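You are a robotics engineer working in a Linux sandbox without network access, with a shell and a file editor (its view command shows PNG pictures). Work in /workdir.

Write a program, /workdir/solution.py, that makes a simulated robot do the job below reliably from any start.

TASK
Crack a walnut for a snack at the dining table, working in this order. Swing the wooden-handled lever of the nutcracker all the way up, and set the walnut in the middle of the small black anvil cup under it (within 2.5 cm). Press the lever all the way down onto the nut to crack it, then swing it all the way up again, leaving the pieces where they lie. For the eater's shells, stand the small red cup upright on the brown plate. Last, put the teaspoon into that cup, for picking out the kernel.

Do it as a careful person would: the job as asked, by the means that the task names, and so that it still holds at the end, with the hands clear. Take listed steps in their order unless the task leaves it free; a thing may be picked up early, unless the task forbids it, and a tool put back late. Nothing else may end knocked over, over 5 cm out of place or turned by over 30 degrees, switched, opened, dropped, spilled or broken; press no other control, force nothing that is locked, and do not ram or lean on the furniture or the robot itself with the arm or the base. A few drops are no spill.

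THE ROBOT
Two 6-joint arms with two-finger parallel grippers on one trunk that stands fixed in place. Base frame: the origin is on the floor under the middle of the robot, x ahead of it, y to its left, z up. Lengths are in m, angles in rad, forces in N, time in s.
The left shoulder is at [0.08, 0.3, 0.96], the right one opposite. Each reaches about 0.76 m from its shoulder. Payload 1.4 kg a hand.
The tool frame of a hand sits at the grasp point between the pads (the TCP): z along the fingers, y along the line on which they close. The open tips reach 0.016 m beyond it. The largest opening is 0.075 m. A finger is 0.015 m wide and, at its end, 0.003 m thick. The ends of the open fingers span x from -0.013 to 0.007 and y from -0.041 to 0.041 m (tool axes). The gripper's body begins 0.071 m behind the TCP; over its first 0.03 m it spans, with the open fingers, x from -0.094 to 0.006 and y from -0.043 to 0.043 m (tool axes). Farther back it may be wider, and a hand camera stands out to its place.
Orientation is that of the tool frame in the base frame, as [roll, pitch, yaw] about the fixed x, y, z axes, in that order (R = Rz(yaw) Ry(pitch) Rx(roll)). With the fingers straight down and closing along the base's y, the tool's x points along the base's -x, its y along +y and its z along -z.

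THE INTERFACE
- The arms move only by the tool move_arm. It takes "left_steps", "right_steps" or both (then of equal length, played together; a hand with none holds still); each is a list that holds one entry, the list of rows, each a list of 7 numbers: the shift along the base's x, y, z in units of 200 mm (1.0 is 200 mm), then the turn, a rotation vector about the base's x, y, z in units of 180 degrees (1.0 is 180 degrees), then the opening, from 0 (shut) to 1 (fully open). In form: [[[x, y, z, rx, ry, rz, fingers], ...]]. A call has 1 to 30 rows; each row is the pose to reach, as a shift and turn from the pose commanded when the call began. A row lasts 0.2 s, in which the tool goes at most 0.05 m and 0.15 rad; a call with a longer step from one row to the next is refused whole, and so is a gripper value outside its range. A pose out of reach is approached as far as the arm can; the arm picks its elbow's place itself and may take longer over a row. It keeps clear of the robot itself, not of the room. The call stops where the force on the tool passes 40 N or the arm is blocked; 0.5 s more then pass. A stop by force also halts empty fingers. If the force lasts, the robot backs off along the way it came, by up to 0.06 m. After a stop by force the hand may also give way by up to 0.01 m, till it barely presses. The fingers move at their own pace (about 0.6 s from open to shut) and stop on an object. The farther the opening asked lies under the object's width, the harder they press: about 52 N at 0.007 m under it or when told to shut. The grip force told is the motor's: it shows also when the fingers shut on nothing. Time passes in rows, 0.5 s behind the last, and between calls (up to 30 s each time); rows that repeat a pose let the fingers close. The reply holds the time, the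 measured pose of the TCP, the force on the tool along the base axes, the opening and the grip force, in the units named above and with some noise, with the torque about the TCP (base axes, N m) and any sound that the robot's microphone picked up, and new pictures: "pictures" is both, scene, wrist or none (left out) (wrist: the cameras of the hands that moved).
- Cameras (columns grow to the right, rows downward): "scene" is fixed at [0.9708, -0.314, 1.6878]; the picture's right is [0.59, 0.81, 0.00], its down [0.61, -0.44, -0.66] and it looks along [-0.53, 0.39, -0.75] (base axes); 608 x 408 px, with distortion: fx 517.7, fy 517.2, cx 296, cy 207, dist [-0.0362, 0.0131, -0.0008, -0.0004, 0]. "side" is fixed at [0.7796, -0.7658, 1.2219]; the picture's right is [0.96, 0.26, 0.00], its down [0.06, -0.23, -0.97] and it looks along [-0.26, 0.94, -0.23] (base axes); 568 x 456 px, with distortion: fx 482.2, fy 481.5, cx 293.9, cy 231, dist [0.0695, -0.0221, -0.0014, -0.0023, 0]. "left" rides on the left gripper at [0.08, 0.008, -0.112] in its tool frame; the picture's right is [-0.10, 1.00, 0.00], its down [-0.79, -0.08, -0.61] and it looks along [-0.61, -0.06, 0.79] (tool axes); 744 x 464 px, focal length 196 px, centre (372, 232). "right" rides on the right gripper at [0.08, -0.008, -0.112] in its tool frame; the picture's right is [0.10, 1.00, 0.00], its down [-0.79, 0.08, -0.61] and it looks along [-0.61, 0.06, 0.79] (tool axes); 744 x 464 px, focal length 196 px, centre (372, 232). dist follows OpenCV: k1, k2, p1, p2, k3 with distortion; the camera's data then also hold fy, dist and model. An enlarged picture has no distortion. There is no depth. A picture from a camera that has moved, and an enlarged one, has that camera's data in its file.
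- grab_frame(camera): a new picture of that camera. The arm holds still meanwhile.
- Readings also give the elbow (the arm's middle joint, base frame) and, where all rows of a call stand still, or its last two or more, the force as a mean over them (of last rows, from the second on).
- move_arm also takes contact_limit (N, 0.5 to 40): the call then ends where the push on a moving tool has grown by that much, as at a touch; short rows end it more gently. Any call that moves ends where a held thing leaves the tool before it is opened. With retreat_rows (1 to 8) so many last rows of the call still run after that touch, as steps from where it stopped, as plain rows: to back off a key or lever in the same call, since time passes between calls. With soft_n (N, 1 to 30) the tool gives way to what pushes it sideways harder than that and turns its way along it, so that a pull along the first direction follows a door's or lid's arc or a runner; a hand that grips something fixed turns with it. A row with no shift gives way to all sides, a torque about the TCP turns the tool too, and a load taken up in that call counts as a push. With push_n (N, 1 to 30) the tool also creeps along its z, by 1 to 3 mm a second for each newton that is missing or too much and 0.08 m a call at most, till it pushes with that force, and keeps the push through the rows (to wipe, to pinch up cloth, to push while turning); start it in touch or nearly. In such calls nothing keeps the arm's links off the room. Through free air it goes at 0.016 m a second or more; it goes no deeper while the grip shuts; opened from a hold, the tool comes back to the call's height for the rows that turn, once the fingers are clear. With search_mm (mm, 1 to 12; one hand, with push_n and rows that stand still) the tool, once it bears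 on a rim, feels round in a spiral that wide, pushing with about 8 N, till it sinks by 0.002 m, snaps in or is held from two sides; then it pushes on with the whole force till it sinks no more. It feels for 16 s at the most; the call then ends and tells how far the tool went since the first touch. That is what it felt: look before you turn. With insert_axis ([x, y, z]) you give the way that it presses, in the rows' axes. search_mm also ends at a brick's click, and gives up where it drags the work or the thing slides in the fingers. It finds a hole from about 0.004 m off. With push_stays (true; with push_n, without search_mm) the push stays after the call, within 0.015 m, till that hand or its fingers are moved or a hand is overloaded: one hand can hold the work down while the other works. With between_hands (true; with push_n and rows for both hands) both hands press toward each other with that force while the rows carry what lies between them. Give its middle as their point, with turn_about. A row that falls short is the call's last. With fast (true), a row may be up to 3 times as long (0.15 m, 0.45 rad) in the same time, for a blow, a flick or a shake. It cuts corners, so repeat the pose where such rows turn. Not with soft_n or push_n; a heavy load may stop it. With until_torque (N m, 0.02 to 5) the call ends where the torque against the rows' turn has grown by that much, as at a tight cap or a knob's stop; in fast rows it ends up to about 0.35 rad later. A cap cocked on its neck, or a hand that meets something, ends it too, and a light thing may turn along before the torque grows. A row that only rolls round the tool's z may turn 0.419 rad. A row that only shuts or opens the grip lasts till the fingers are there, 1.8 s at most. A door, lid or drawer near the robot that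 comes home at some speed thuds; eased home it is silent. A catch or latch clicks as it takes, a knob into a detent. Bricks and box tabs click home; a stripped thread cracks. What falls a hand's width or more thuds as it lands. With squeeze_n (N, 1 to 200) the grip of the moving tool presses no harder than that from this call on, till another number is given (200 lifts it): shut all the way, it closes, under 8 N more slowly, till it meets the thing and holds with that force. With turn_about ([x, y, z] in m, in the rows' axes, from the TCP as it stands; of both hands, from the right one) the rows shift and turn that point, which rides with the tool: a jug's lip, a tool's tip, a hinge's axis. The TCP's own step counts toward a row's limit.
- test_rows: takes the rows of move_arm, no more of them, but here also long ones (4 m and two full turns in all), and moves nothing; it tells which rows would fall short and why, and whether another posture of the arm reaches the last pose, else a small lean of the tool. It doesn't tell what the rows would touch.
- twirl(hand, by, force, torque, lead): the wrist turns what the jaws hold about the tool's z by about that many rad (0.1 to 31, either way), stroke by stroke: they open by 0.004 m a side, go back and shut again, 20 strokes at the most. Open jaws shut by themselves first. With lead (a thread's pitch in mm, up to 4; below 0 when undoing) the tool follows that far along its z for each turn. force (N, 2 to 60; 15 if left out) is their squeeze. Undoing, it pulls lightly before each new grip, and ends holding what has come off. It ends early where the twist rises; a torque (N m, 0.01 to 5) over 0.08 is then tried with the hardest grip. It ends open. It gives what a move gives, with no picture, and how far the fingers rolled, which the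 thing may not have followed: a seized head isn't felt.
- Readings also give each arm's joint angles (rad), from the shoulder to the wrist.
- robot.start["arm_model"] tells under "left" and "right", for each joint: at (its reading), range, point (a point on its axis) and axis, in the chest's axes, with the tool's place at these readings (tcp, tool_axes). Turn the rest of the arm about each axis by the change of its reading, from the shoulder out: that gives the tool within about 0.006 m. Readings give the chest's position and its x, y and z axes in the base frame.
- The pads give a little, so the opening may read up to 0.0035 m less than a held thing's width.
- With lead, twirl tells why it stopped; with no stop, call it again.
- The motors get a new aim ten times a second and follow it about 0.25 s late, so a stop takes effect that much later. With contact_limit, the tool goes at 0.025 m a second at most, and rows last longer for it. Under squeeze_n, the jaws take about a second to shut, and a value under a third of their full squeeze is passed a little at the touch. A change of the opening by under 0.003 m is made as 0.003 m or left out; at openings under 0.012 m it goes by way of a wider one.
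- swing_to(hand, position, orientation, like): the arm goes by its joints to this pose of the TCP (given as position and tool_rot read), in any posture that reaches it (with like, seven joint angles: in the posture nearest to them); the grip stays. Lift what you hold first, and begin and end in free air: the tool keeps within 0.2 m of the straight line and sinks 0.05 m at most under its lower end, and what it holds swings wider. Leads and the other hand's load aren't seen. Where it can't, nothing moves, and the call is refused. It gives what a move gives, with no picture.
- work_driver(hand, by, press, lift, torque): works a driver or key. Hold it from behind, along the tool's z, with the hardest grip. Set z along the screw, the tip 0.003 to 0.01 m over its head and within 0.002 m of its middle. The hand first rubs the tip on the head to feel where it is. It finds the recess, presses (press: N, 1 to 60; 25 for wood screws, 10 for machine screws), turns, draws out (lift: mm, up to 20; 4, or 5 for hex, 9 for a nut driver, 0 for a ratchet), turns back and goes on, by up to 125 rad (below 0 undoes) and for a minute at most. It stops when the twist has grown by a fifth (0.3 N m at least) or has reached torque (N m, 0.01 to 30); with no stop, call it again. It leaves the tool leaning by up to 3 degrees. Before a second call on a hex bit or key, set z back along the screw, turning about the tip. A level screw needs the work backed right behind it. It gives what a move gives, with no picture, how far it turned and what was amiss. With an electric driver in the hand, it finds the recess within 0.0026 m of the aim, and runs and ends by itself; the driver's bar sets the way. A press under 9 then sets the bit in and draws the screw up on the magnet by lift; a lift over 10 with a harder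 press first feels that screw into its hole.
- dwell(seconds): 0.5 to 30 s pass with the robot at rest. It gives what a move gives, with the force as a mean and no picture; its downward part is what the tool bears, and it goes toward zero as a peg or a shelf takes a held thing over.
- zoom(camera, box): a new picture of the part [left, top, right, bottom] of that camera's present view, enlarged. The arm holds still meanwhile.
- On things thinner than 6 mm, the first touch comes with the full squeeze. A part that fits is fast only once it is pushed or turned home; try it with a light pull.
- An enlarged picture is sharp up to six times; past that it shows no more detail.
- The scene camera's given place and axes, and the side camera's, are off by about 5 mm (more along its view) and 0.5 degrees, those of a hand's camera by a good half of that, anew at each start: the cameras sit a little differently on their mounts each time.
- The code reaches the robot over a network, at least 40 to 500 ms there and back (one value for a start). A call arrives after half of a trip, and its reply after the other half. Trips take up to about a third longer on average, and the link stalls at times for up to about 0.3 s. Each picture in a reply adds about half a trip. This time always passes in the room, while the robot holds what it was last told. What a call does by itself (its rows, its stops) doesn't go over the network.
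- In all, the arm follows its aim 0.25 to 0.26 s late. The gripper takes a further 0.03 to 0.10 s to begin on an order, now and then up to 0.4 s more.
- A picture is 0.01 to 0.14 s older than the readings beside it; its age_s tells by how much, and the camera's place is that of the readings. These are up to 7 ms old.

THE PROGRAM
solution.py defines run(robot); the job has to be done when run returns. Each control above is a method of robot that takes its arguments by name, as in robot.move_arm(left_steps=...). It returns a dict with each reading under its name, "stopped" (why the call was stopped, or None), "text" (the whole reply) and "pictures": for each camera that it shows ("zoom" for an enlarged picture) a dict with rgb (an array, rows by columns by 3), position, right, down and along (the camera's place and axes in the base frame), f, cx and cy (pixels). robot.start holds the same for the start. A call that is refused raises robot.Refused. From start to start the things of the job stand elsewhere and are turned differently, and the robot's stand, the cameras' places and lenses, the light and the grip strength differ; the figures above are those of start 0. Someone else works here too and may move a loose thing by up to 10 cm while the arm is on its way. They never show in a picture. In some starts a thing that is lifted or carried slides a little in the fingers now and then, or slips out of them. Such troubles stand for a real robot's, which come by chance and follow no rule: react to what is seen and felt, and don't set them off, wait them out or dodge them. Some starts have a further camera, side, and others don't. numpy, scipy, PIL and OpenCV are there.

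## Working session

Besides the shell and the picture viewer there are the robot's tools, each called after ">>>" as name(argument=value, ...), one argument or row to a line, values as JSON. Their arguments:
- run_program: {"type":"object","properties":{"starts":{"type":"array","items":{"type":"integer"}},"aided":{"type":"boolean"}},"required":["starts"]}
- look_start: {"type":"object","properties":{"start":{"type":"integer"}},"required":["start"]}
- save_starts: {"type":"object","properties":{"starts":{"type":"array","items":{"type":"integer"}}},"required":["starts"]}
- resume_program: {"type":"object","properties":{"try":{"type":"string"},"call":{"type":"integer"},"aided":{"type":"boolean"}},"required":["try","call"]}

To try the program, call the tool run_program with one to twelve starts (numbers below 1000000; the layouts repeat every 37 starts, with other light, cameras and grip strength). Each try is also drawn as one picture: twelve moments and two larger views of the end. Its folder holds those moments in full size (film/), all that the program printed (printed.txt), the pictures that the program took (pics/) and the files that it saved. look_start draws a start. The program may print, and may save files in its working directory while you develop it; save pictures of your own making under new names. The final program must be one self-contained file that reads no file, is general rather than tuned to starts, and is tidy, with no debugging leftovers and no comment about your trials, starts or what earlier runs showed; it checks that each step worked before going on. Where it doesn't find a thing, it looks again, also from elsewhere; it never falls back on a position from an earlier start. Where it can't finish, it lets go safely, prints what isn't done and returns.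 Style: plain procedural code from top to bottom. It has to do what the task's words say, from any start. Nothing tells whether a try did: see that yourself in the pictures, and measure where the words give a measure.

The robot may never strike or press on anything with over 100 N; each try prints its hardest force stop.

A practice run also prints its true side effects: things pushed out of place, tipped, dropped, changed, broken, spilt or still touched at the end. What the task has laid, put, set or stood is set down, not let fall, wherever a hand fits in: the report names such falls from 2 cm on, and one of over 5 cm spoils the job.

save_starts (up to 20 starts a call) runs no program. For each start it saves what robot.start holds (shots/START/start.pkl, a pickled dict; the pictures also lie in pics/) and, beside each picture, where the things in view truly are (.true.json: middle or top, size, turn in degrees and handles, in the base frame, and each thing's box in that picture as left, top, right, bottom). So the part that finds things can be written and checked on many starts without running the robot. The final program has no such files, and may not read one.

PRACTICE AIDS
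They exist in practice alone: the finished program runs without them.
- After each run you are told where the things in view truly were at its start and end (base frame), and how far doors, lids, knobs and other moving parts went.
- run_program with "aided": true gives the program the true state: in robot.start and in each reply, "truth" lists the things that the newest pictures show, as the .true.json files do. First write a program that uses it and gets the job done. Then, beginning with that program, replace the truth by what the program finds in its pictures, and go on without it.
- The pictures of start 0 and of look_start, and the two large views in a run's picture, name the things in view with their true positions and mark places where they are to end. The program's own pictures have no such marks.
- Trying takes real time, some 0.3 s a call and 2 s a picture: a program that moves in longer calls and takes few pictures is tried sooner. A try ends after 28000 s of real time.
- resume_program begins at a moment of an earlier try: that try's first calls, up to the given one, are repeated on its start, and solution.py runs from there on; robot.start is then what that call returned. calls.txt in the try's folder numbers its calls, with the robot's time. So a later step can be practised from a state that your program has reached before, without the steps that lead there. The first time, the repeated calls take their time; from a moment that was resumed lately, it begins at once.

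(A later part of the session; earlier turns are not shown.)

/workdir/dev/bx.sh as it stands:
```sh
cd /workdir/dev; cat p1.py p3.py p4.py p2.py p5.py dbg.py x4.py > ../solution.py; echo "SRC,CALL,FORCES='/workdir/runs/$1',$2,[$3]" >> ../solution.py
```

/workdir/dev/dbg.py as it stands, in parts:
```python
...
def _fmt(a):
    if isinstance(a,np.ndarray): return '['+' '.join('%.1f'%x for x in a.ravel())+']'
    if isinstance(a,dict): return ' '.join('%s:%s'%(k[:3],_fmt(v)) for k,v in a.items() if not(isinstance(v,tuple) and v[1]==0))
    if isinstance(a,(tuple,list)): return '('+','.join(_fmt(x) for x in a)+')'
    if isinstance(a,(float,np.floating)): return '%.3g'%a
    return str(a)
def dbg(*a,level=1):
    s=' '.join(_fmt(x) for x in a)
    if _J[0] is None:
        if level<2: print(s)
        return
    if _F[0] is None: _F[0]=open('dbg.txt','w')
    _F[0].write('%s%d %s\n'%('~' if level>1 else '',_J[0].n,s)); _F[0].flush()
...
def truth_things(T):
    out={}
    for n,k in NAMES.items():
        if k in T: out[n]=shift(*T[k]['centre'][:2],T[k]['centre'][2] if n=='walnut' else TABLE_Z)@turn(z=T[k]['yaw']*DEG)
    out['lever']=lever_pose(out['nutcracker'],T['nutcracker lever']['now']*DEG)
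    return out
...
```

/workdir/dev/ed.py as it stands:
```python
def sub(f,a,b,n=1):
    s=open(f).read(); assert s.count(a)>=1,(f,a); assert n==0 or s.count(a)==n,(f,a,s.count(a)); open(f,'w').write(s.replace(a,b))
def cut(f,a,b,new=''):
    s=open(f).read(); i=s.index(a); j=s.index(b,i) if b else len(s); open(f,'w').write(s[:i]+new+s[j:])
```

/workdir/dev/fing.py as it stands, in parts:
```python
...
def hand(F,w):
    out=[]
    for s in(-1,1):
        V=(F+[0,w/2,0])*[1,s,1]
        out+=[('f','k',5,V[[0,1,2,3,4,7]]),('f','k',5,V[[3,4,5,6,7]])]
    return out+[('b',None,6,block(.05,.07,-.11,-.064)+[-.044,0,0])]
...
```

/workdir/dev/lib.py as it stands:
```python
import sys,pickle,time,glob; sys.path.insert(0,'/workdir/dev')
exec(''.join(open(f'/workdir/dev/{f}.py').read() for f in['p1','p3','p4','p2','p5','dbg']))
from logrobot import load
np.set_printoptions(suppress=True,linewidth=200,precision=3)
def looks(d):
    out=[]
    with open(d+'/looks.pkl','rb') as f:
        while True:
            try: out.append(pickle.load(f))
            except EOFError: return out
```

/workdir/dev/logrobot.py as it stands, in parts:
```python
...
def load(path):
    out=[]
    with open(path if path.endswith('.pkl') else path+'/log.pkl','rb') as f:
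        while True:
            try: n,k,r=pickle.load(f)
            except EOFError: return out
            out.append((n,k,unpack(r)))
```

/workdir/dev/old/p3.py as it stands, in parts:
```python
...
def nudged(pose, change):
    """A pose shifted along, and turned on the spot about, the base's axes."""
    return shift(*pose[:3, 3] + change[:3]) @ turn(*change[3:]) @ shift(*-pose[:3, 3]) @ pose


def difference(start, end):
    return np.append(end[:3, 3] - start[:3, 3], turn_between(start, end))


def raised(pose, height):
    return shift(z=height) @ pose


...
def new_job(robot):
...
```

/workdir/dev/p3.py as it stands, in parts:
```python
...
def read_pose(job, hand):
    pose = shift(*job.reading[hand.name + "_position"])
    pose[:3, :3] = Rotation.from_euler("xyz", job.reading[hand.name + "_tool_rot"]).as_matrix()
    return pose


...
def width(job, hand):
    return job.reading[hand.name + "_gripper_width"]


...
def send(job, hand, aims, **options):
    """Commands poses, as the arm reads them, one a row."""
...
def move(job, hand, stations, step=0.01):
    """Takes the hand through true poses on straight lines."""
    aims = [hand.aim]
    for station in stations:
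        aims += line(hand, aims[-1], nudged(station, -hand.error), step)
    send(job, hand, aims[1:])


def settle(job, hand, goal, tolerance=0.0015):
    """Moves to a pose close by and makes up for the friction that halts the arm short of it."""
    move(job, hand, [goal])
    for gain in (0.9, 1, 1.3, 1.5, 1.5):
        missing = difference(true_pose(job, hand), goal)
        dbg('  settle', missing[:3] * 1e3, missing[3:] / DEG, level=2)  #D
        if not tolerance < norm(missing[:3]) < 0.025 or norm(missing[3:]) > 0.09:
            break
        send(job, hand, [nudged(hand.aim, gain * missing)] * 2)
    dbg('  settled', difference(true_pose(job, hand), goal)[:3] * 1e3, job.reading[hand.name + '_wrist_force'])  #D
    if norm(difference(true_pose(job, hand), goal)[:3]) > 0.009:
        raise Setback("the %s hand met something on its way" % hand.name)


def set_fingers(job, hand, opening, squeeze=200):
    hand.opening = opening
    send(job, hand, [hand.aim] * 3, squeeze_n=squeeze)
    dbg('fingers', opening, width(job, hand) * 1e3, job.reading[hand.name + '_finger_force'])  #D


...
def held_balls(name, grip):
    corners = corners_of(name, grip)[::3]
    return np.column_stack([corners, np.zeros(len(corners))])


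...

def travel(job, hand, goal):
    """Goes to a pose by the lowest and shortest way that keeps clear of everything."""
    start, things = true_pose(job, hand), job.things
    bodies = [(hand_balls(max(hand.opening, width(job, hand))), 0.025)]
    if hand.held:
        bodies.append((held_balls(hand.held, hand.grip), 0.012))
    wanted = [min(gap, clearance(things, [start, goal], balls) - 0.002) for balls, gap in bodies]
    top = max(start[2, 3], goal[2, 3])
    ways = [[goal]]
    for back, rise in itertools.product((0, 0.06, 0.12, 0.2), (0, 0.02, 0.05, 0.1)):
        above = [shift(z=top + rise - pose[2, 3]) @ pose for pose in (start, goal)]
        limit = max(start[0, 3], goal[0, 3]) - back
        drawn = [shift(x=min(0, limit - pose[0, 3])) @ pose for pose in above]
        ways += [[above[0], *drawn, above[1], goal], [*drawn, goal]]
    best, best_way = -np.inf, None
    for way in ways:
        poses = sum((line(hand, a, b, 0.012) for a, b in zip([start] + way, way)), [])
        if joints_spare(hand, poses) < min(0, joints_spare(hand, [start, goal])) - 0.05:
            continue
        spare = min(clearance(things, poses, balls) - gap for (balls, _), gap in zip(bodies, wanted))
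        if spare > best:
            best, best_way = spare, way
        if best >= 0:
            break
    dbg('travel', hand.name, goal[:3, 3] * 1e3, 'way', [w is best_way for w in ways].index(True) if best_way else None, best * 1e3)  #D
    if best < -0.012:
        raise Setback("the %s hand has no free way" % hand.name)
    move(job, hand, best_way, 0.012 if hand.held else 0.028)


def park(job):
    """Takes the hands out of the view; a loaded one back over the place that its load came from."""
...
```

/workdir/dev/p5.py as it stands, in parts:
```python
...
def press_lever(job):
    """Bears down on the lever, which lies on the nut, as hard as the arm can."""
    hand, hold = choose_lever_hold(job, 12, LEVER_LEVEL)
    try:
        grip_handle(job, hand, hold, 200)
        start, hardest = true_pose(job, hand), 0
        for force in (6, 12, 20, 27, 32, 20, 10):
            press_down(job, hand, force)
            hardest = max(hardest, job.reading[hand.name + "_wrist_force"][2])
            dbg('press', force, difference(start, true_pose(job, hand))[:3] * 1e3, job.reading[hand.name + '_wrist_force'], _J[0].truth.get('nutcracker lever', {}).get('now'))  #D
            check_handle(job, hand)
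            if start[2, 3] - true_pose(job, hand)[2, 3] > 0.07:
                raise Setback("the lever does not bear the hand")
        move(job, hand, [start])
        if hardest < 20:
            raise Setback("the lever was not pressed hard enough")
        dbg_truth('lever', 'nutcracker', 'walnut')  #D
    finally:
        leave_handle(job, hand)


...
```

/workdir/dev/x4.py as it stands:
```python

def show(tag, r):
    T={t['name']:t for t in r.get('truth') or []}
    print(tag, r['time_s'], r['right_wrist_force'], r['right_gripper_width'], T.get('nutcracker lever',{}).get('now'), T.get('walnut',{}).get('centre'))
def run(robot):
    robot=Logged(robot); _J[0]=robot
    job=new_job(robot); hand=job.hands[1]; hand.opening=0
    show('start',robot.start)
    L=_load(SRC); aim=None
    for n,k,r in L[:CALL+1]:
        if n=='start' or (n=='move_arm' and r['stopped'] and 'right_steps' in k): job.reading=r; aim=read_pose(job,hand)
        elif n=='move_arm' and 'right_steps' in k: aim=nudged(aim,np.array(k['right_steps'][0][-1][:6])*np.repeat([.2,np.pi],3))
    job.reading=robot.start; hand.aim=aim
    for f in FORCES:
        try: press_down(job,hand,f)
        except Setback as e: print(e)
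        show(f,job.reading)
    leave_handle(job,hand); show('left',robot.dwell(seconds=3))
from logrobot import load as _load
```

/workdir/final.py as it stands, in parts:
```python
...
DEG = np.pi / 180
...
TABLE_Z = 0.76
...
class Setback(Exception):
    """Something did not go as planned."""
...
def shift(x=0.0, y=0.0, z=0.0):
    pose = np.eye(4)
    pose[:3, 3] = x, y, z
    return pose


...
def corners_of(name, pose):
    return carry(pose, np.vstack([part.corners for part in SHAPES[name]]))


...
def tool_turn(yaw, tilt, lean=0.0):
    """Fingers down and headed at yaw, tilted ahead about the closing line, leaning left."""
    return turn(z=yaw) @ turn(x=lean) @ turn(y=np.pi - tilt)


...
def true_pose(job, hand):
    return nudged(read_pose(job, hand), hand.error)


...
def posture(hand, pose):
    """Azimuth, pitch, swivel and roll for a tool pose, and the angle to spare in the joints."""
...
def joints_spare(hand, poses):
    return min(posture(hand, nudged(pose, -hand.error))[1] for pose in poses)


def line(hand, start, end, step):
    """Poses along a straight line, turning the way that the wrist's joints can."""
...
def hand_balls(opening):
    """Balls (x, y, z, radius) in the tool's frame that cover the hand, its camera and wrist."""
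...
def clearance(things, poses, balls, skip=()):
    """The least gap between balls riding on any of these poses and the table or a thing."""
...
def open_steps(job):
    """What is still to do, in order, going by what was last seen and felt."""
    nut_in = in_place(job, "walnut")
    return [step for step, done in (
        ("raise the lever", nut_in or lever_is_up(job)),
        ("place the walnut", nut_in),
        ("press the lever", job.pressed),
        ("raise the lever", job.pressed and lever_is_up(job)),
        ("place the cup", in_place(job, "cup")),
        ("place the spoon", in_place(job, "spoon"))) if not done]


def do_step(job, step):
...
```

>>> resume_program(
  try="010_start0",
  call=75,
  aided=true,
)

```text
start 0: the program ran to its end; ended at 175 s after 7 calls; force stops 0; side effects: nut lever is still touched; picture: runs/020_start0/film.png
truly, at the start (base frame, m): nutcracker lever middle [0.6, -0.09, 0.803], turned to 10.0 degrees (shut -75.0, open 10.0); walnut middle [0.464, -0.155, 0.775], turned 51.0 degrees; nutcracker anvil top [0.6, 0.032, 0.79], turned 90.0 degrees; custard cup middle [0.47, 0.329, 0.783], turned 138.0 degrees; nut dish middle [0.686, 0.263, 0.772], turned -2.0 degrees; teaspoon middle [0.486, 0.122, 0.762], turned -100.0 degrees; beeswax candle middle [0.7, 0.42, 0.797], turned 90.0 degrees; lever nutcracker middle [0.6, -0.015, 0.799], turned 0.0 degrees; beeswax candle middle [0.77, 0.48, 0.797], turned 90.0 degrees
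truly, at the end (base frame, m): nutcracker lever middle [0.598, -0.093, 0.816], turned to 5.9 degrees (shut -75.0, open 10.0); walnut middle [0.599, 0.039, 0.807], turned 55.0 degrees; nutcracker anvil top [0.6, 0.031, 0.79], turned 89.0 degrees; custard cup middle [0.47, 0.329, 0.783], turned 138.0 degrees; nut dish middle [0.686, 0.263, 0.772], turned -2.0 degrees; teaspoon middle [0.486, 0.122, 0.762], turned -100.0 degrees; lever nutcracker middle [0.6, -0.016, 0.799], turned -1.0 degrees; chair middle [0.75, -0.38, 0.46], turned 180.0 degrees
truly, parts that move: nutcracker lever turns from -75 (shut) to 10 (open) degrees: 10 at the start, 2.2 to 10 on the way, 5.9 at the end
start 159.9 [-6.2, -2.8, 31.7] 0.0211 8.1 [0.602, 0.041, 0.806]
20 161.2 [-6.3, -2.0, 30.7] 0.0213 8.1 [0.602, 0.041, 0.806]
10 164.1 [-8.2, -2.5, 24.8] 0.0213 7.8 [0.602, 0.041, 0.806]
4 166.6 [-7.4, -1.6, 16.6] 0.0213 7.6 [0.602, 0.041, 0.806]
0 168.5 [-3.8, -2.2, 11.8] 0.0213 7.5 [0.602, 0.041, 0.806]
left 175.4 [6.3, 1.1, -2.2] 0.0444 5.9 [0.599, 0.039, 0.807]
```

```bash
cd /workdir/dev; sed -i 's/    leave_handle(job,hand); show/    leave_handle(job,hand); move(job,hand,[raised(hand.aim,.06)]); show/' x4.py; sh /workdir/dev/bx.sh 010_start0 75 10,0,0,0,0
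```

```text
(no output)
```

>>> resume_program(
  try="010_start0",
  call=75,
  aided=true,
)

```text
start 0: the program ran to its end; ended at 179 s after 9 calls; force stops 0; side effects: none; picture: runs/021_start0/film.png
truly, at the start (base frame, m): nutcracker lever middle [0.6, -0.09, 0.803], turned to 10.0 degrees (shut -75.0, open 10.0); walnut middle [0.464, -0.155, 0.775], turned 51.0 degrees; nutcracker anvil top [0.6, 0.032, 0.79], turned 90.0 degrees; custard cup middle [0.47, 0.329, 0.783], turned 138.0 degrees; nut dish middle [0.686, 0.263, 0.772], turned -2.0 degrees; teaspoon middle [0.486, 0.122, 0.762], turned -100.0 degrees; beeswax candle middle [0.7, 0.42, 0.797], turned 90.0 degrees; lever nutcracker middle [0.6, -0.015, 0.799], turned 0.0 degrees; beeswax candle middle [0.77, 0.48, 0.797], turned 90.0 degrees
truly, at the end (base frame, m): nutcracker lever middle [0.599, -0.091, 0.803], turned to 10.0 degrees (shut -75.0, open 10.0); walnut middle [-20.243, 42.193, -99.988], turned 55.0 degrees; nutcracker anvil top [0.601, 0.031, 0.79], turned 89.0 degrees; custard cup middle [0.47, 0.329, 0.783], turned 138.0 degrees; nut dish middle [0.686, 0.263, 0.772], turned -2.0 degrees; teaspoon middle [0.486, 0.122, 0.762], turned -100.0 degrees; lever nutcracker middle [0.6, -0.016, 0.799], turned -1.0 degrees
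truly, parts that move: nutcracker lever turns from -75 (shut) to 10 (open) degrees: 10 at the start, 6 to 10 on the way, 10 at the end
start 159.9 [-6.2, -2.8, 31.7] 0.0211 8.1 [0.602, 0.041, 0.806]
10 162.8 [-8.3, -3.4, 23.0] 0.0213 7.8 [0.602, 0.041, 0.806]
0 165.9 [-3.5, -1.6, 13.1] 0.0213 7.4 [0.602, 0.041, 0.806]
0 167.2 [-0.2, -1.0, 12.0] 0.0213 7.4 [0.602, 0.041, 0.806]
0 168.5 [-2.7, -1.5, 10.6] 0.0213 7.4 [0.602, 0.041, 0.806]
0 169.8 [-3.3, -2.6, 10.8] 0.0213 7.4 [0.602, 0.041, 0.806]
left 178.9 [1.4, 0.5, -2.4] 0.0444 10.0 [-20.243, 42.193, -99.988]
```

```bash
sh /workdir/dev/bx.sh 015_start2 135 10,4,0
```

```text
(no output)
```

>>> resume_program(
  try="015_start2",
  call=135,
  aided=true,
)

```text
start 2: the program ran to its end; ended at 233 s after 7 calls; force stops 0; side effects: none; picture: runs/022_start2/film.png
truly, at the start (base frame, m): nutcracker lever middle [0.6, -0.14, 0.803], turned to 10.0 degrees (shut -75.0, open 10.0); walnut middle [0.485, -0.032, 0.775], turned -14.0 degrees; nutcracker anvil top [0.6, -0.018, 0.79], turned 90.0 degrees; custard cup middle [0.475, 0.304, 0.783], turned -123.0 degrees; nut dish middle [0.65, 0.19, 0.772], turned 90.0 degrees; teaspoon middle [0.455, 0.111, 0.762], turned 149.0 degrees; beeswax candle middle [0.7, 0.37, 0.797], turned 90.0 degrees; lever nutcracker middle [0.6, -0.065, 0.799], turned 0.0 degrees; beeswax candle middle [0.77, 0.43, 0.797], turned 90.0 degrees
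truly, at the end (base frame, m): nutcracker lever middle [0.6, -0.142, 0.818], turned to 5.0 degrees (shut -75.0, open 10.0); walnut middle [0.603, -0.012, 0.805], turned 44.0 degrees; nutcracker anvil top [0.6, -0.018, 0.79], turned 90.0 degrees; custard cup middle [0.475, 0.304, 0.783], turned -123.0 degrees; nut dish middle [0.65, 0.19, 0.772], turned 90.0 degrees; teaspoon middle [0.455, 0.111, 0.762], turned 149.0 degrees; lever nutcracker middle [0.6, -0.065, 0.799], turned 0.0 degrees; wooden spoon middle [-0.135, 0.7, 0.918], turned 90.0 degrees
truly, parts that move: nutcracker lever turns from -75 (shut) to 10 (open) degrees: 10 at the start, 5 to 10 on the way, 5 at the end
start 216.5 [-1.3, -1.1, 19.5] 0.0208 6.6 [0.603, -0.012, 0.804]
10 219.7 [-2.6, -1.4, 11.6] 0.0208 6.4 [0.603, -0.012, 0.805]
4 221.9 [-4.6, -1.2, 5.5] 0.0208 6.1 [0.603, -0.012, 0.805]
0 223.6 [-1.8, -0.2, 2.5] 0.0208 5.8 [0.603, -0.012, 0.805]
left 232.7 [0.1, 0.0, -2.5] 0.0438 5.0 [0.603, -0.012, 0.805]
```

```bash
cd /workdir/dev; cat > t2.py <<'E'
from lib import *
L=load('/workdir/runs/015_start2')
for i in [14,16,19,21,22,23,24,25,26,27,28,39,60,63,64,65,66]:
    for j in (i,):
        n,k,r=L[j]
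        if 'right_position' in r: print(j,np.array(r['right_position'])*1e3,(np.array(r['right_joint angles'])[[0,1,3,4,5,6]]/DEG).round(1),r['right_wrist_force'],r['right_gripper_width'])
E
python t2.py; grep -v '^~' ../runs/015_start2/dbg.txt | grep 'look\|mount' | head -3;  grep -v '^~' ../runs/015_start7/dbg.txt | grep -A32 '== place the wal' | cut -c1-190
```

```text
14 [ 549. -235.  848.] [  0.   29.1 114.8  -2.   82.5  96. ] [-1.8, 0.5, -0.6] 0.075
19 [ 584.4 -220.4  803.2] [  2.6  40.9 107.5  -7.9  85.7  97.9] [-0.4, 0.0, -0.1] 0.044
21 [ 587.9 -218.8  800.6] [  2.9  41.8 107.   -8.7  86.3  98.1] [-3.7, -0.8, 1.6] 0.044
22 [ 611.5 -215.4  782.3] [ 3.1 48.4 99.9 -8.6 86.  98.1] [-1.3, -0.6, 2.5] 0.044
23 [ 613.3 -214.7  781. ] [ 3.2 48.7 99.7 -9.1 86.2 98.4] [-8.5, -2.7, 8.5] 0.0439
24 [ 614.4 -214.9  781.1] [ 3.1 49.  99.7 -9.8 85.9 98.5] [-9.5, -3.5, 7.9] 0.0439
25 [ 615.  -214.8  780.4] [ 3.1 49.2 99.5 -9.7 85.9 98.6] [-9.3, -3.6, 13.5] 0.0438
26 [ 615.  -214.5  779.4] [ 3.1 49.3 99.1 -9.1 86.  98.6] [-14.1, -5.7, 17.5] 0.0438
27 [ 614.9 -214.4  779.1] [ 3.1 49.3 99.2 -9.3 86.  98.6] [-16.0, -6.1, 20.5] 0.0437
28 [ 615.8 -213.7  778.7] [ 3.1 49.6 99.2 -9.9 85.6 98.6] [1.3, 0.1, 0.2] 0.034
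63 [ 580.8 -222.3  809.7] [  1.8  39.8 106.6  -4.3  83.9  97.2] [-4.7, 0.3, 1.0] 0.044
64 [ 603.1 -219.3  781.3] [ 2.1 47.7 99.5 -4.5 83.9 97.3] [-7.1, -0.3, 3.5] 0.044
65 [ 604.9 -218.   781.6] [ 2.  48.1 98.8 -4.4 83.4 97.3] [-5.7, -1.0, 3.3] 0.044
66 [ 605.9 -216.1  778.5] [ 2.2 48.8 98.4 -4.7 83.3 97.7] [-1.5, -1.2, 1.6] 0.0211
15 mount right [-2.8 1.2 -0.6] han:(0.853,153)
16 look right [-3.2 -7.3 12.2] [0.8 0.1 0.6] nut:(0.844,145) lev:(0.922,173)
18 look right [-8.7 -8.2 15.9] [1.6 1.2 1.1] nut:(0.892,143) lev:(0.815,167)
38 ===== place the walnut
38 grip walnut left (0.0827,0.548,[-16.8 24.7 -4.3 -9.2],[-13.8 1.5 50.0 88.0],[0.0 -25.0 75.0])
38 travel left [331.3 212.4 853.7] way 0 25
40 look left [4.1 10.5 1.4] [-3.2 -3.3 5.7] nut:(0.89,371) lev:(0.811,86) pla:(0.763,162) spo:(0.927,156) wal:(0.601,65)
40 grip walnut left (0.104,0.507,[-18.4 24.9 -2.7 -5.9],[-13.8 1.5 50.0 88.0],[0.0 -25.0 75.0])
40 travel left [323.3 208.6 820.7] way 0 7.09
42 look left [4.3 9.4 1.2] [-3.0 -3.0 5.7] nut:(0.871,363) lev:(0.853,48) pla:(0.789,148) spo:(0.907,160) wal:(0.663,69)
44   settled [0.9 -0.3 1.4] (-1.4,-0.3,0.5)
44    TRUE walnut [322.0 191.0 775.0] -19 14
44    EST walnut [325.5 207.9 774.5] -34
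46   settled [0.5 0.1 0.4] (-0.9,-1,2.2)
48 fingers 0 30.6 15.1
48   took [-0.9 -0.1 -0.7 -0.1 0.0 -0.1]
49    TRUE walnut [322.0 190.0 775.0] -19 14
50   place 0.511
50 travel left [501.6 269.5 846.3] way 0 3.44
52 look left [10.6 15.4 -2.6] [-3.1 -6.9 4.3] nut:(0.729,334) lev:(0.615,46) pla:(0.167,88) cup:(0.706,114) spo:(0.743,152) loa:(0.575,51)
52   regrip [-0.9 -0.1 -0.7 0.0 0.0 0.0]
52    REL walnut est [-1.2 -17.8 53.4] 25.8 75.1 true [1.0 -10.0 56.0] 32 93
52   risk 0.457 [0.0 -25.0 75.0] [-13.8 1.5 50.0 88.0] [-0.1 -0.0 -1.1 0.0 0.0 0.0]
52 travel left [507.5 291.7 825.9] way 0 2
54 look left [9.9 12.5 -3.0] [-2.4 -7.7 4.1] nut:(0.683,320) lev:(0.916,42) pla:(0.366,93) cup:(0.784,118) spo:(0.713,154) loa:(0.629,52)
54   regrip [-0.1 -0.0 -0.1 0.0 0.0 0.0]
54    REL walnut est [-1.9 -4.0 38.2] 26.2 75.1 true [2.0 5.0 41.0] 33 93
54   risk 0.448 [0.0 -25.0 75.0] [-13.8 1.5 50.0 88.1] [-0.0 -0.0 -0.2 0.0 -0.0 0.0]
56   settled [-0.3 -0.6 -0.7] (-5,1.8,-0.2)
58   settled [-0.2 0.2 -1.1] (0.6,-0.6,1.7)
59    REL walnut est [0.2 -0.2 16.6] 24.9 74.9 true [4.0 10.0 19.0] 32 92
60 fingers 0.0446 44.5 0
61    TRUE walnut [500.0 291.0 807.0] 98 26
62 travel left [200.0 400.0 970.0] way 0 -27.2
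62 SETBACK the left hand has no free way
62 travel left [200.0 400.0 970.0] way 0 -27.2
```

```bash
cd /workdir/dev; cat > t2.py <<'E'
from lib import *
d='/workdir/runs/015_start7'; L=load(d); S=looks(d)[-1]
job=SimpleNamespace(reading=L[62][2],things=S['things']); hand=SimpleNamespace(**S['hand']); hand.held=None
start=true_pose(job,hand); goal=shift(0.2, 0.4, 0.97) @ tool_turn(35 * DEG, 0)
print(start[:3,3],posture(hand,start)[0]/DEG,joints_spare(hand,[start]),joints_spare(hand,[goal]))
balls=hand_balls(.045); top=.97
for back, rise in itertools.product((0, 0.06, 0.12, 0.2), (0,)):
    above = [shift(z=top + rise - pose[2, 3]) @ pose for pose in (start, goal)]
    limit = max(start[0, 3], goal[0, 3]) - back
    drawn = [shift(x=min(0, limit - pose[0, 3])) @ pose for pose in above]
    for way in [[above[0], *drawn, above[1], goal], [*drawn, goal]]:
        poses = sum((line(hand, a, b, 0.012) for a, b in zip([start] + way, way)), [])
        print(back,joints_spare(hand,poses),clearance(job.things,poses,balls),posture(hand,drawn[0])[0]/DEG)
E
python t2.py
```

```text
[0.498 0.268 0.85 ] [-16.905  -3.761  49.334  92.752] 0.29675816323405346 0.10388885948813531
0 -0.16293310340240175 -0.012 [-16.905  -3.761  49.334  92.752]
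0 -0.16293310340240175 -0.012 [-16.905  -3.761  49.334  92.752]
0.06 -0.14072371913279502 -0.010793223825225498 [-19.546  -6.809  49.091  96.777]
0.06 -0.09538310971803332 0.0045916161523033485 [-19.546  -6.809  49.091  96.777]
0.12 -0.14072371913279502 -0.011 [-23.11  -10.838  48.543 102.127]
0.12 -0.08533735707727641 0.015994399092088735 [-23.11  -10.838  48.543 102.127]
0.2 -0.14072371913279502 -0.011 [-30.29  -18.469  46.721 112.442]
0.2 -0.13231797448964033 0.021888546300912932 [-30.29  -18.469  46.721 112.442]
```

```bash
cd /workdir/dev; export OMP_NUM_THREADS=1 OPENBLAS_NUM_THREADS=1; python - <<'E'
from ed import *
f='p3.py'
cut(f,'def travel(','    best, best_way = -np','''def ways_between(hand, start, goal):
    """Lists of stations to a goal: the straight way, then ever wider ones, up, back and aside."""
    yield [goal]
    direct = [start, *line(hand, start, goal, 0.02)]
    top, front = max(start[2, 3], goal[2, 3]), max(start[0, 3], goal[0, 3])
    for aside, back, turned, rise in itertools.product(
            (0, -0.1, 0.1), (0, 0.06, 0.12, 0.2), (0, len(direct) // 3), (0, 0.02, 0.05, 0.1)):
        above = [shift(*(*end[:2, 3], top + rise) - pose[:3, 3]) @ pose
                 for end, pose in ((start, direct[turned]), (goal, direct[-1 - turned]))]
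        drawn = [shift(min(0, front - back - pose[0, 3]), aside) @ pose for pose in above]
        yield [above[0], *drawn, above[1], goal]
        yield [*drawn, goal]


def travel(job, hand, goal):
    """Goes to a pose by the lowest and shortest way that keeps clear of everything."""
    start, things = true_pose(job, hand), job.things
    bodies = [(hand_balls(max(hand.opening, width(job, hand))), 0.025)]
    if hand.held:
        bodies.append((held_balls(hand.held, hand.grip), 0.012))
    wanted = [min(gap, clearance(things, [start, goal], balls) - 0.002) for balls, gap in bodies]
''')
sub(f,'    for way in ways:\n','    for way in ways_between(hand, start, goal):\n')
sub(f,"[w is best_way for w in ways].index(True) if best_way else None","[w[:3, 3] * 1e3 for w in best_way[:-1]] if best_way else None")
cut(f,'def settle(','def set_fingers','''def settle(job, hand, goal, tolerance=0.0015):
    """Moves to a pose close by and makes up for friction, but does not lean on what it touches."""
    move(job, hand, [goal])
    for gain in (0.9, 1, 1.3, 1.5, 1.5, 0):
        missing = difference(true_pose(job, hand), goal)
        dbg('  settle', missing[:3] * 1e3, missing[3:] / DEG, job.reading[hand.name + '_wrist_force'], level=2)  #D
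        if -missing[:3] @ job.reading[hand.name + "_wrist_force"] > 10 * norm(missing[:3]):
            dbg('  TOUCH', missing[:3] * 1e3, job.reading[hand.name + '_wrist_force'])  #D
            move(job, hand, [true_pose(job, hand)])
            break
        if not gain or not tolerance < norm(missing[:3]) < 0.025 or norm(missing[3:]) > 0.09:
            break
        send(job, hand, [nudged(hand.aim, gain * missing)] * 2)
    dbg('  settled', difference(true_pose(job, hand), goal)[:3] * 1e3, job.reading[hand.name + '_wrist_force'])  #D
    if norm(missing[:3]) > 0.012:
        raise Setback("the %s hand met something on its way" % hand.name)


''')
E
cat > sim.py <<'E'
from lib import *
import lib,json
def truth(s):
    T={}
    for f in glob.glob(f'/workdir/shots/{s}/pics/*.true.json'):
        for t in json.load(open(f))['things']: T.setdefault(t['name'],t)
    return T
notes=[]
def mydbg(*a,**k):
    if a[0]=='travel' and (a[-1]<-1): notes.append('%s:%s %.0f'%(cur[0],lib._fmt(a[2]),a[-1]))
    if a[0]=='grip': notes.append('%s %s %.2f'%(a[1][:3],a[2][0],a[3][0]+a[3][1]))
    if a[0]=='=====': cur[0]=a[1]
cur=['']
lib.dbg=mydbg
def setpose(job,hand,p):
    job.reading[hand.name+'_position']=p[:3,3]; job.reading[hand.name+'_tool_rot']=Rotation.from_matrix(p[:3,:3]).as_euler('xyz')
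def fsend(job,hand,aims,**o):
    for a,b in zip([hand.aim]+aims,aims):
        d=difference(a,b)
        if norm(d[:3])>.05 or norm(d[3:])>.15: notes.append('LONG %s %.3f %.3f'%(cur[0],norm(d[:3]),norm(d[3:])))
    if hand.held: top[hand.held]=max([top.get(hand.held,0)]+[corners_of(hand.held,nudged(a,hand.error)@hand.grip)[:,2].min()-TABLE_Z for a in aims])
    hand.aim=aims[-1]; setpose(job,hand,aims[-1])
    job.reading[hand.name+'_gripper_width']=hand.opening or {'walnut':.032,'cup':.01,'spoon':.005,'lever':.021}[cur[0].split()[-1]]
def flook(job,hand,target=None): hand.error=hand.true_error
lib.send=fsend; lib.look=flook
def fpress(job,hand,f): job.reading[hand.name+'_wrist_force']=[0,0,f if f>30 else 0]
lib.press_down=fpress
for s in range(int(sys.argv[1]),37,int(sys.argv[2])):
    rng=np.random.default_rng(s+int(sys.argv[3])); st=pickle.load(open(f'/workdir/shots/{s}/start.pkl','rb'))
    job=new_job(SimpleNamespace(start=st)); job.things=truth_things(truth(s)); notes.clear(); top={}; t0=time.time()
    for h in job.hands: h.true_error=rng.normal(size=6)*np.repeat([.008,2.3*DEG],3)
    if len(sys.argv)>4:
        for n in ('walnut','cup','spoon','plate'):
            for _ in range(50):
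                a=rng.uniform(0,7); p=shift(*rng.uniform(.05,.1)*np.array([np.cos(a),np.sin(a),0]))@job.things[n]
                if p[0,3]>job.things['nutcracker'][0,3]-.17 and clearance(job.things,[raised(p,.003)],np.column_stack([np.vstack([corners_of(n,np.eye(4))*k for k in(1,.6,.3)]),np.zeros(3*len(corners_of(n,p)))]),[n,'table'])>.012: job.things[n]=p; break
    for step in ['raise the lever','place the walnut','press the lever','raise the lever','place the cup','place the spoon']:
        try: park(job); do_step(job,step); park(job)
        except Setback as e:
            notes.append('FAIL %s: %s'%(step,e))
            for h in job.hands: h.held=None; h.aim=shift(0.2, 0.4 * h.side, 0.97) @ tool_turn(35 * DEG * h.side, 0); setpose(job,h,h.aim)
    print(s,'%.0fs'%(time.time()-t0),[round(v*1e3) for v in top.values()],'|'.join(n for n in notes if not (n[3]==' ' and float(n[6:])<.9)),flush=True)
E
(python sim.py 0 2 0 > /tmp/o0 2>&1 & python sim.py 1 2 0 > /tmp/o1 2>&1; wait); cat /tmp/o0 /tmp/o1
```

```text
Traceback (most recent call last):
  File "/workdir/dev/sim.py", line 38, in <module>
    try: park(job); do_step(job,step); park(job)
                    ~~~~~~~^^^^^^^^^^
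  File "<string>", line 1086, in do_step
  File "<string>", line 1054, in press_lever
AttributeError: 'NoneType' object has no attribute 'truth'
Traceback (most recent call last):
  File "/workdir/dev/sim.py", line 38, in <module>
    try: park(job); do_step(job,step); park(job)
                    ~~~~~~~^^^^^^^^^^
  File "<string>", line 1086, in do_step
  File "<string>", line 1054, in press_lever
AttributeError: 'NoneType' object has no attribute 'truth'
```

```bash
cd /workdir/dev; export OMP_NUM_THREADS=1 OPENBLAS_NUM_THREADS=1; sed -i "s/_J\[0\].truth.get('nutcracker lever'/_J[0] and _J[0].truth.get('nutcracker lever'/" p5.py
(python sim.py 0 2 0 > /tmp/o0 2>&1 & python sim.py 1 2 0 > /tmp/o1 2>&1; wait); cat /tmp/o0 /tmp/o1
```

```text
0 3s [69, 40, 75] 
2 3s [69, 41, 102] 
4 4s [69, 41, 76] 
6 3s [69, 41, 77] 
8 3s [69, 40, 145] 
10 3s [69, 41, 102] 
12 3s [69, 40, 102] 
14 4s [69, 41, 122] 
16 4s [69, 40, 102] 
18 3s [67, 41, 152] 
20 5s [69, 40, 74] 
22 3s [69, 41, 76] 
24 3s [69, 41, 76] 
26 4s [69, 40, 108] 
28 4s [69, 40, 74] 
30 3s [69, 41, 102] 
32 4s [69, 40, 74] 
34 4s [69, 41, 109] 
36 4s [69, 40, 74] 
1 3s [69, 40, 74] 
3 3s [69, 41, 76] 
5 4s [69, 40, 96] 
7 6s [68, 41, 109] place the walnut:[200.0 400.0 970.0] -11
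9 4s [69, 41, 102] 
11 3s [69, 41, 76] 
13 4s [69, 41, 76] 
15 3s [69, 40, 74] 
17 3s [69, 39, 119] 
19 3s [69, 41, 102] 
21 4s [69, 41, 102] 
23 3s [69, 41, 76] 
25 3s [69, 41, 77] 
27 3s [69, 41, 119] 
29 4s [69, 40, 74] 
31 3s [69, 41, 76] 
33 3s [69, 39, 75] 
35 3s [67, 40, 199] 
```

```bash
cd /workdir/dev; cat > t2.py <<'E'
from lib import *
d='/workdir/runs/015_start7'; L=load(d); S=looks(d)[-1]
job=SimpleNamespace(reading=L[62][2],things=S['things']); hand=SimpleNamespace(**S['hand']); hand.held=None
start=true_pose(job,hand); goal=shift(0.2, 0.4, 0.97) @ tool_turn(35 * DEG, 0)
balls=hand_balls(.045); R=[]
for way in ways_between(hand,start,goal):
    poses = sum((line(hand, a, b, 0.012) for a, b in zip([start] + way, way)), [])
    sp=[joints_spare(hand,[p]) for p in poses]; i=np.argmin(sp)
    R.append((min(sp),clearance(job.things,poses,balls),poses[i][:3,3],posture(hand,poses[i])[0]/DEG))
for r in sorted([r for r in R if r[1]>.01],key=first)[-6:]: print(r)
print(L[0][2]['arm_model']['left']['range'])
E
python t2.py
```

```text
(np.float64(-0.20970879575468104), np.float64(0.021342540586555072), array([0.286, 0.285, 0.99 ]), array([-22.921, -16.996,  40.376,  99.279]))
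(np.float64(-0.2083626250166568), np.float64(0.01682095229129614), array([0.298, 0.268, 0.99 ]), array([-18.875, -14.321,  30.762,  84.838]))
(np.float64(-0.16216000746810777), np.float64(0.01356022633718761), array([0.34 , 0.297, 0.99 ]), array([-14.365, -11.42 ,  37.483,  84.888]))
(np.float64(-0.13231797448964033), np.float64(0.021888546300912932), array([0.286, 0.285, 0.97 ]), array([-22.921, -16.996,  40.376,  99.279]))
(np.float64(-0.13134766944549803), np.float64(0.017645863713974034), array([0.298, 0.268, 0.97 ]), array([-18.875, -14.321,  30.762,  84.838]))
(np.float64(-0.08533735707727641), np.float64(0.015994399092088735), array([0.34 , 0.297, 0.97 ]), array([-14.365, -11.42 ,  37.483,  84.888]))
[[-2.58309, 3.01942], [-1.53589, 2.05949], [0.0, 0.0], [0.03491, 3.05433], [-1.53589, 1.53589], [0.03491, 3.10669], [-2.05949, 2.05949]]
```

```bash
cd /workdir/dev; export OMP_NUM_THREADS=1 OPENBLAS_NUM_THREADS=1; python - <<'E'
from ed import *
f='p3.py'
cut(f,'def ways_between(','def travel','''def ways_between(hand, start, goal):
    """Lists of stations to a goal: the straight way, then ways ever farther back and higher up."""
    yield [goal]
    direct = [start, *line(hand, start, goal, 0.02)]
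    offsets = list(itertools.product((0, 0.06, 0.12, 0.2), (0, 0.025, 0.05, 0.09, 0.15)))
    for pair in sorted(itertools.product(offsets, repeat=2), key=lambda pair: np.dot(pair, (1, 2)).sum()):
        for turned in (0, len(direct) // 3):
            stations = []
            for (back, rise), end, pose in zip(pair, (start, goal), (direct[turned], direct[-1 - turned])):
                position = end[:3, 3] + (-min(back, end[0, 3] - 0.2), 0, rise)
                stations.append(shift(*position - pose[:3, 3]) @ pose)
            yield stations + [goal]


''')
E
(python sim.py 0 2 0 > /tmp/o0 2>&1 & python sim.py 1 2 0 > /tmp/o1 2>&1; wait); cat /tmp/o0 /tmp/o1 | tr '\n' ';'; echo; (python sim.py 0 2 100 m > /tmp/o0 2>&1 & python sim.py 1 2 100 m > /tmp/o1 2>&1; wait); cat /tmp/o0 /tmp/o1| tr '\n' ';'
```

```text
0 4s [69, 65, 75] ;2 3s [69, 66, 101] ;4 5s [69, 66, 76] ;6 4s [69, 66, 77] ;8 4s [69, 65, 99] ;10 4s [69, 66, 101] ;12 3s [69, 65, 76] ;14 4s [69, 66, 101] ;16 4s [69, 65, 101] ;18 3s [67, 66, 101] ;20 5s [69, 65, 74] ;22 3s [69, 66, 76] ;24 3s [69, 66, 76] ;26 4s [69, 65, 74] ;28 5s [69, 65, 74] ;30 4s [69, 66, 101] ;32 4s [69, 65, 74] ;34 4s [69, 66, 102] ;36 5s [69, 65, 74] ;1 3s [69, 65, 74] ;3 4s [69, 66, 76] ;5 5s [69, 65, 73] ;7 6s [68, 66, 102] ;9 4s [69, 66, 101] ;11 4s [69, 66, 76] ;13 4s [69, 66, 76] ;15 4s [69, 65, 74] ;17 4s [69, 64, 99] ;19 3s [69, 66, 101] ;21 5s [69, 66, 76] ;23 4s [69, 66, 76] ;25 3s [69, 66, 77] ;27 4s [69, 66, 99] ;29 4s [69, 65, 74] ;31 4s [69, 66, 76] ;33 4s [69, 64, 75] ;35 4s [67, 65, 99] ;
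0 3s [69, 66, 76] ;2 4s [69, 65, 74] ;4 6s [69, 65, 74] ;6 4s [69, 66, 76] ;8 4s [67, 66, 76] ;10 3s [69, 53, 76] ;12 5s [69, 63, 75] cup l 1.50|cup l 1.75;14 5s [69, 64, 74] ;16 4s [69, 64, 77] ;18 4s [67, 64, 99] ;20 5s [69, 63, 74] cup l 1.65|cup l 1.56|spo l 1.22|spo l 1.22;22 3s [69, 53, 101] ;24 4s [69, 66, 76] ;26 5s [67, 73] cup l 1.71|FAIL place the cup: no hand can take the cup to its place;28 4s [69, 65, 76] ;30 4s [69, 65, 74] ;32 4s [92, 64, 92] wal r 0.96|wal r 0.96;34 4s [69, 53, 77] ;36 6s [69, 63, 75] cup l 1.71|cup l 1.58;1 5s [69, 68] FAIL place the cup: no hand can take the cup to its place;3 4s [69, 66, 76] ;5 4s [69, 65] FAIL place the spoon: no hand can take the spoon to its place;7 5s [69, 66, 76] ;9 5s [69, 65, 74] ;11 4s [69, 65, 74] ;13 5s [69, 65, 74] ;15 4s [69, 64, 74] ;17 4s [69, 63] cup l 1.56|cup l 1.56|FAIL place the spoon: no hand can take the spoon to its place;19 4s [69, 64, 74] ;21 4s [69, 53, 76] ;23 5s [67, 64, 75] ;25 3s [69, 66, 76] ;27 4s [69, 64, 75] ;29 3s [69, 66, 77] ;31 5s [69, 65, 74] ;33 3s [69, 70] FAIL place the cup: no hand can take the cup to its place;35 5s [69, 64, 75] cup l 1.54|spo l 0.90|spo l 0.90;
```

```bash
cd /workdir/dev; cat > t2.py <<'E'
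from lib import *
for d in ['009_start0','010_start0','012_start0','013_start1','013_start6','015_start2','015_start0','015_start20']:
    L=load('/workdir/runs/'+d); print(d)
    for i,(n,k,r) in enumerate(L):
        if not isinstance(r,dict) or 'right_wrist_force' not in r: continue
        T={t['name']:t for t in r.get('truth') or []}
        if r['right_wrist_force'][2]>27 and 'walnut' in T:
            print('  ',i,r['right_wrist_force'],r.get('right_mean force'),r['right_moment'],r['right_position'][1],T['nutcracker lever']['now'],T['walnut']['centre'],T['nutcracker anvil'].get('top'),T.get('lever nutcracker',{}).get('tilt'))
E
python t2.py
```

```text
009_start0
   71 [2.7, 0.7, 28.6] [2.6, 0.69, 27.95] [0.03, -0.23, -0.03] -0.1663 7.2 [0.603, 0.04, 0.805] [0.603, 0.032, 0.79] 0
   72 [-0.6, 0.2, 31.0] [-0.25, 0.07, 31.46] [0.16, -0.43, -0.08] -0.1655 7.5 [0.603, 0.04, 0.805] [0.603, 0.032, 0.79] 0
010_start0
   5 [-5.2, -0.5, 32.2] [-5.79, -0.11, 32.99] [0.06, -0.44, -0.13] -0.167 7.5 [0.603, 0.04, 0.805] [0.603, 0.032, 0.79] 0
   6 [-5.7, -0.7, 35.1] [-4.62, -0.67, 35.06] [0.13, -0.5, -0.13] -0.167 7.7 [0.603, 0.04, 0.805] [0.603, 0.032, 0.79] 0
   7 [-3.2, -0.5, 34.6] [-3.98, -0.12, 34.9] [0.04, -0.28, -0.1] -0.1668 8.0 [0.603, 0.04, 0.806] [0.603, 0.032, 0.79] 0
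   9 [-8.1, -1.6, 31.3] [-6.42, -1.35, 29.71] [-0.06, 0.02, -0.05] -0.1649 8.0 [0.602, 0.04, 0.806] [0.604, 0.032, 0.79] 0
   10 [-6.7, -2.1, 32.2] [-8.28, -2.16, 31.81] [-0.04, 0.1, -0.08] -0.1645 8.1 [0.602, 0.041, 0.806] [0.604, 0.032, 0.79] 0
012_start0
   12 [1.1, 1.4, 27.1] [1.28, 1.31, 27.31] [0.0, -0.14, -0.12] -0.1939 7.3 [0.603, 0.04, 0.805] [0.603, 0.032, 0.79] 0
   13 [-1.4, 1.7, 33.6] [-1.33, 1.16, 33.02] [-0.04, -0.27, -0.15] -0.1939 7.8 [0.603, 0.04, 0.805] [0.603, 0.032, 0.79] 0
   14 [1.3, 1.6, 33.8] [1.2, 0.93, 34.55] [0.0, -0.05, -0.07] -0.1938 8.1 [0.603, 0.04, 0.805] [0.603, 0.032, 0.79] 0
   18 [4.1, -0.4, 31.5] [3.72, 0.18, 31.15] [0.22, -0.02, 0.07] -0.1913 8.1 [0.603, 0.039, 0.805] [0.603, 0.032, 0.79] 0
013_start1
   68 [5.3, 0.5, 29.0] [6.23, 0.23, 30.11] [-0.16, 0.24, 0.02] -0.2235 8.8 [0.599, -0.016, 0.805] [0.602, -0.02, 0.79] 0
013_start6
   80 [-1.2, 0.8, 30.8] [0.54, 0.29, 29.94] [0.04, -0.18, -0.01] -0.0682 7.1 [0.552, 0.133, 0.803] [0.55, 0.132, 0.79] 0
015_start2
   137 [-2.8, -0.7, 30.7] [-3.1, -0.38, 32.44] [-0.09, -0.33, -0.1] -0.2235 7.1 [0.603, -0.012, 0.804] [0.6, -0.018, 0.79] 0
015_start0
   95 [2.4, 0.9, 28.7] [2.24, 0.68, 28.87] [-0.1, -0.08, -0.11] -0.1719 6.8 [0.602, 0.035, 0.804] [0.599, 0.031, 0.79] 0
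015_start20
   101 [4.3, 0.9, 28.8] [3.19, 0.95, 28.47] [-0.1, -0.02, -0.08] -0.2241 7.2 [0.6, -0.016, 0.803] [0.599, -0.019, 0.79] 0
```

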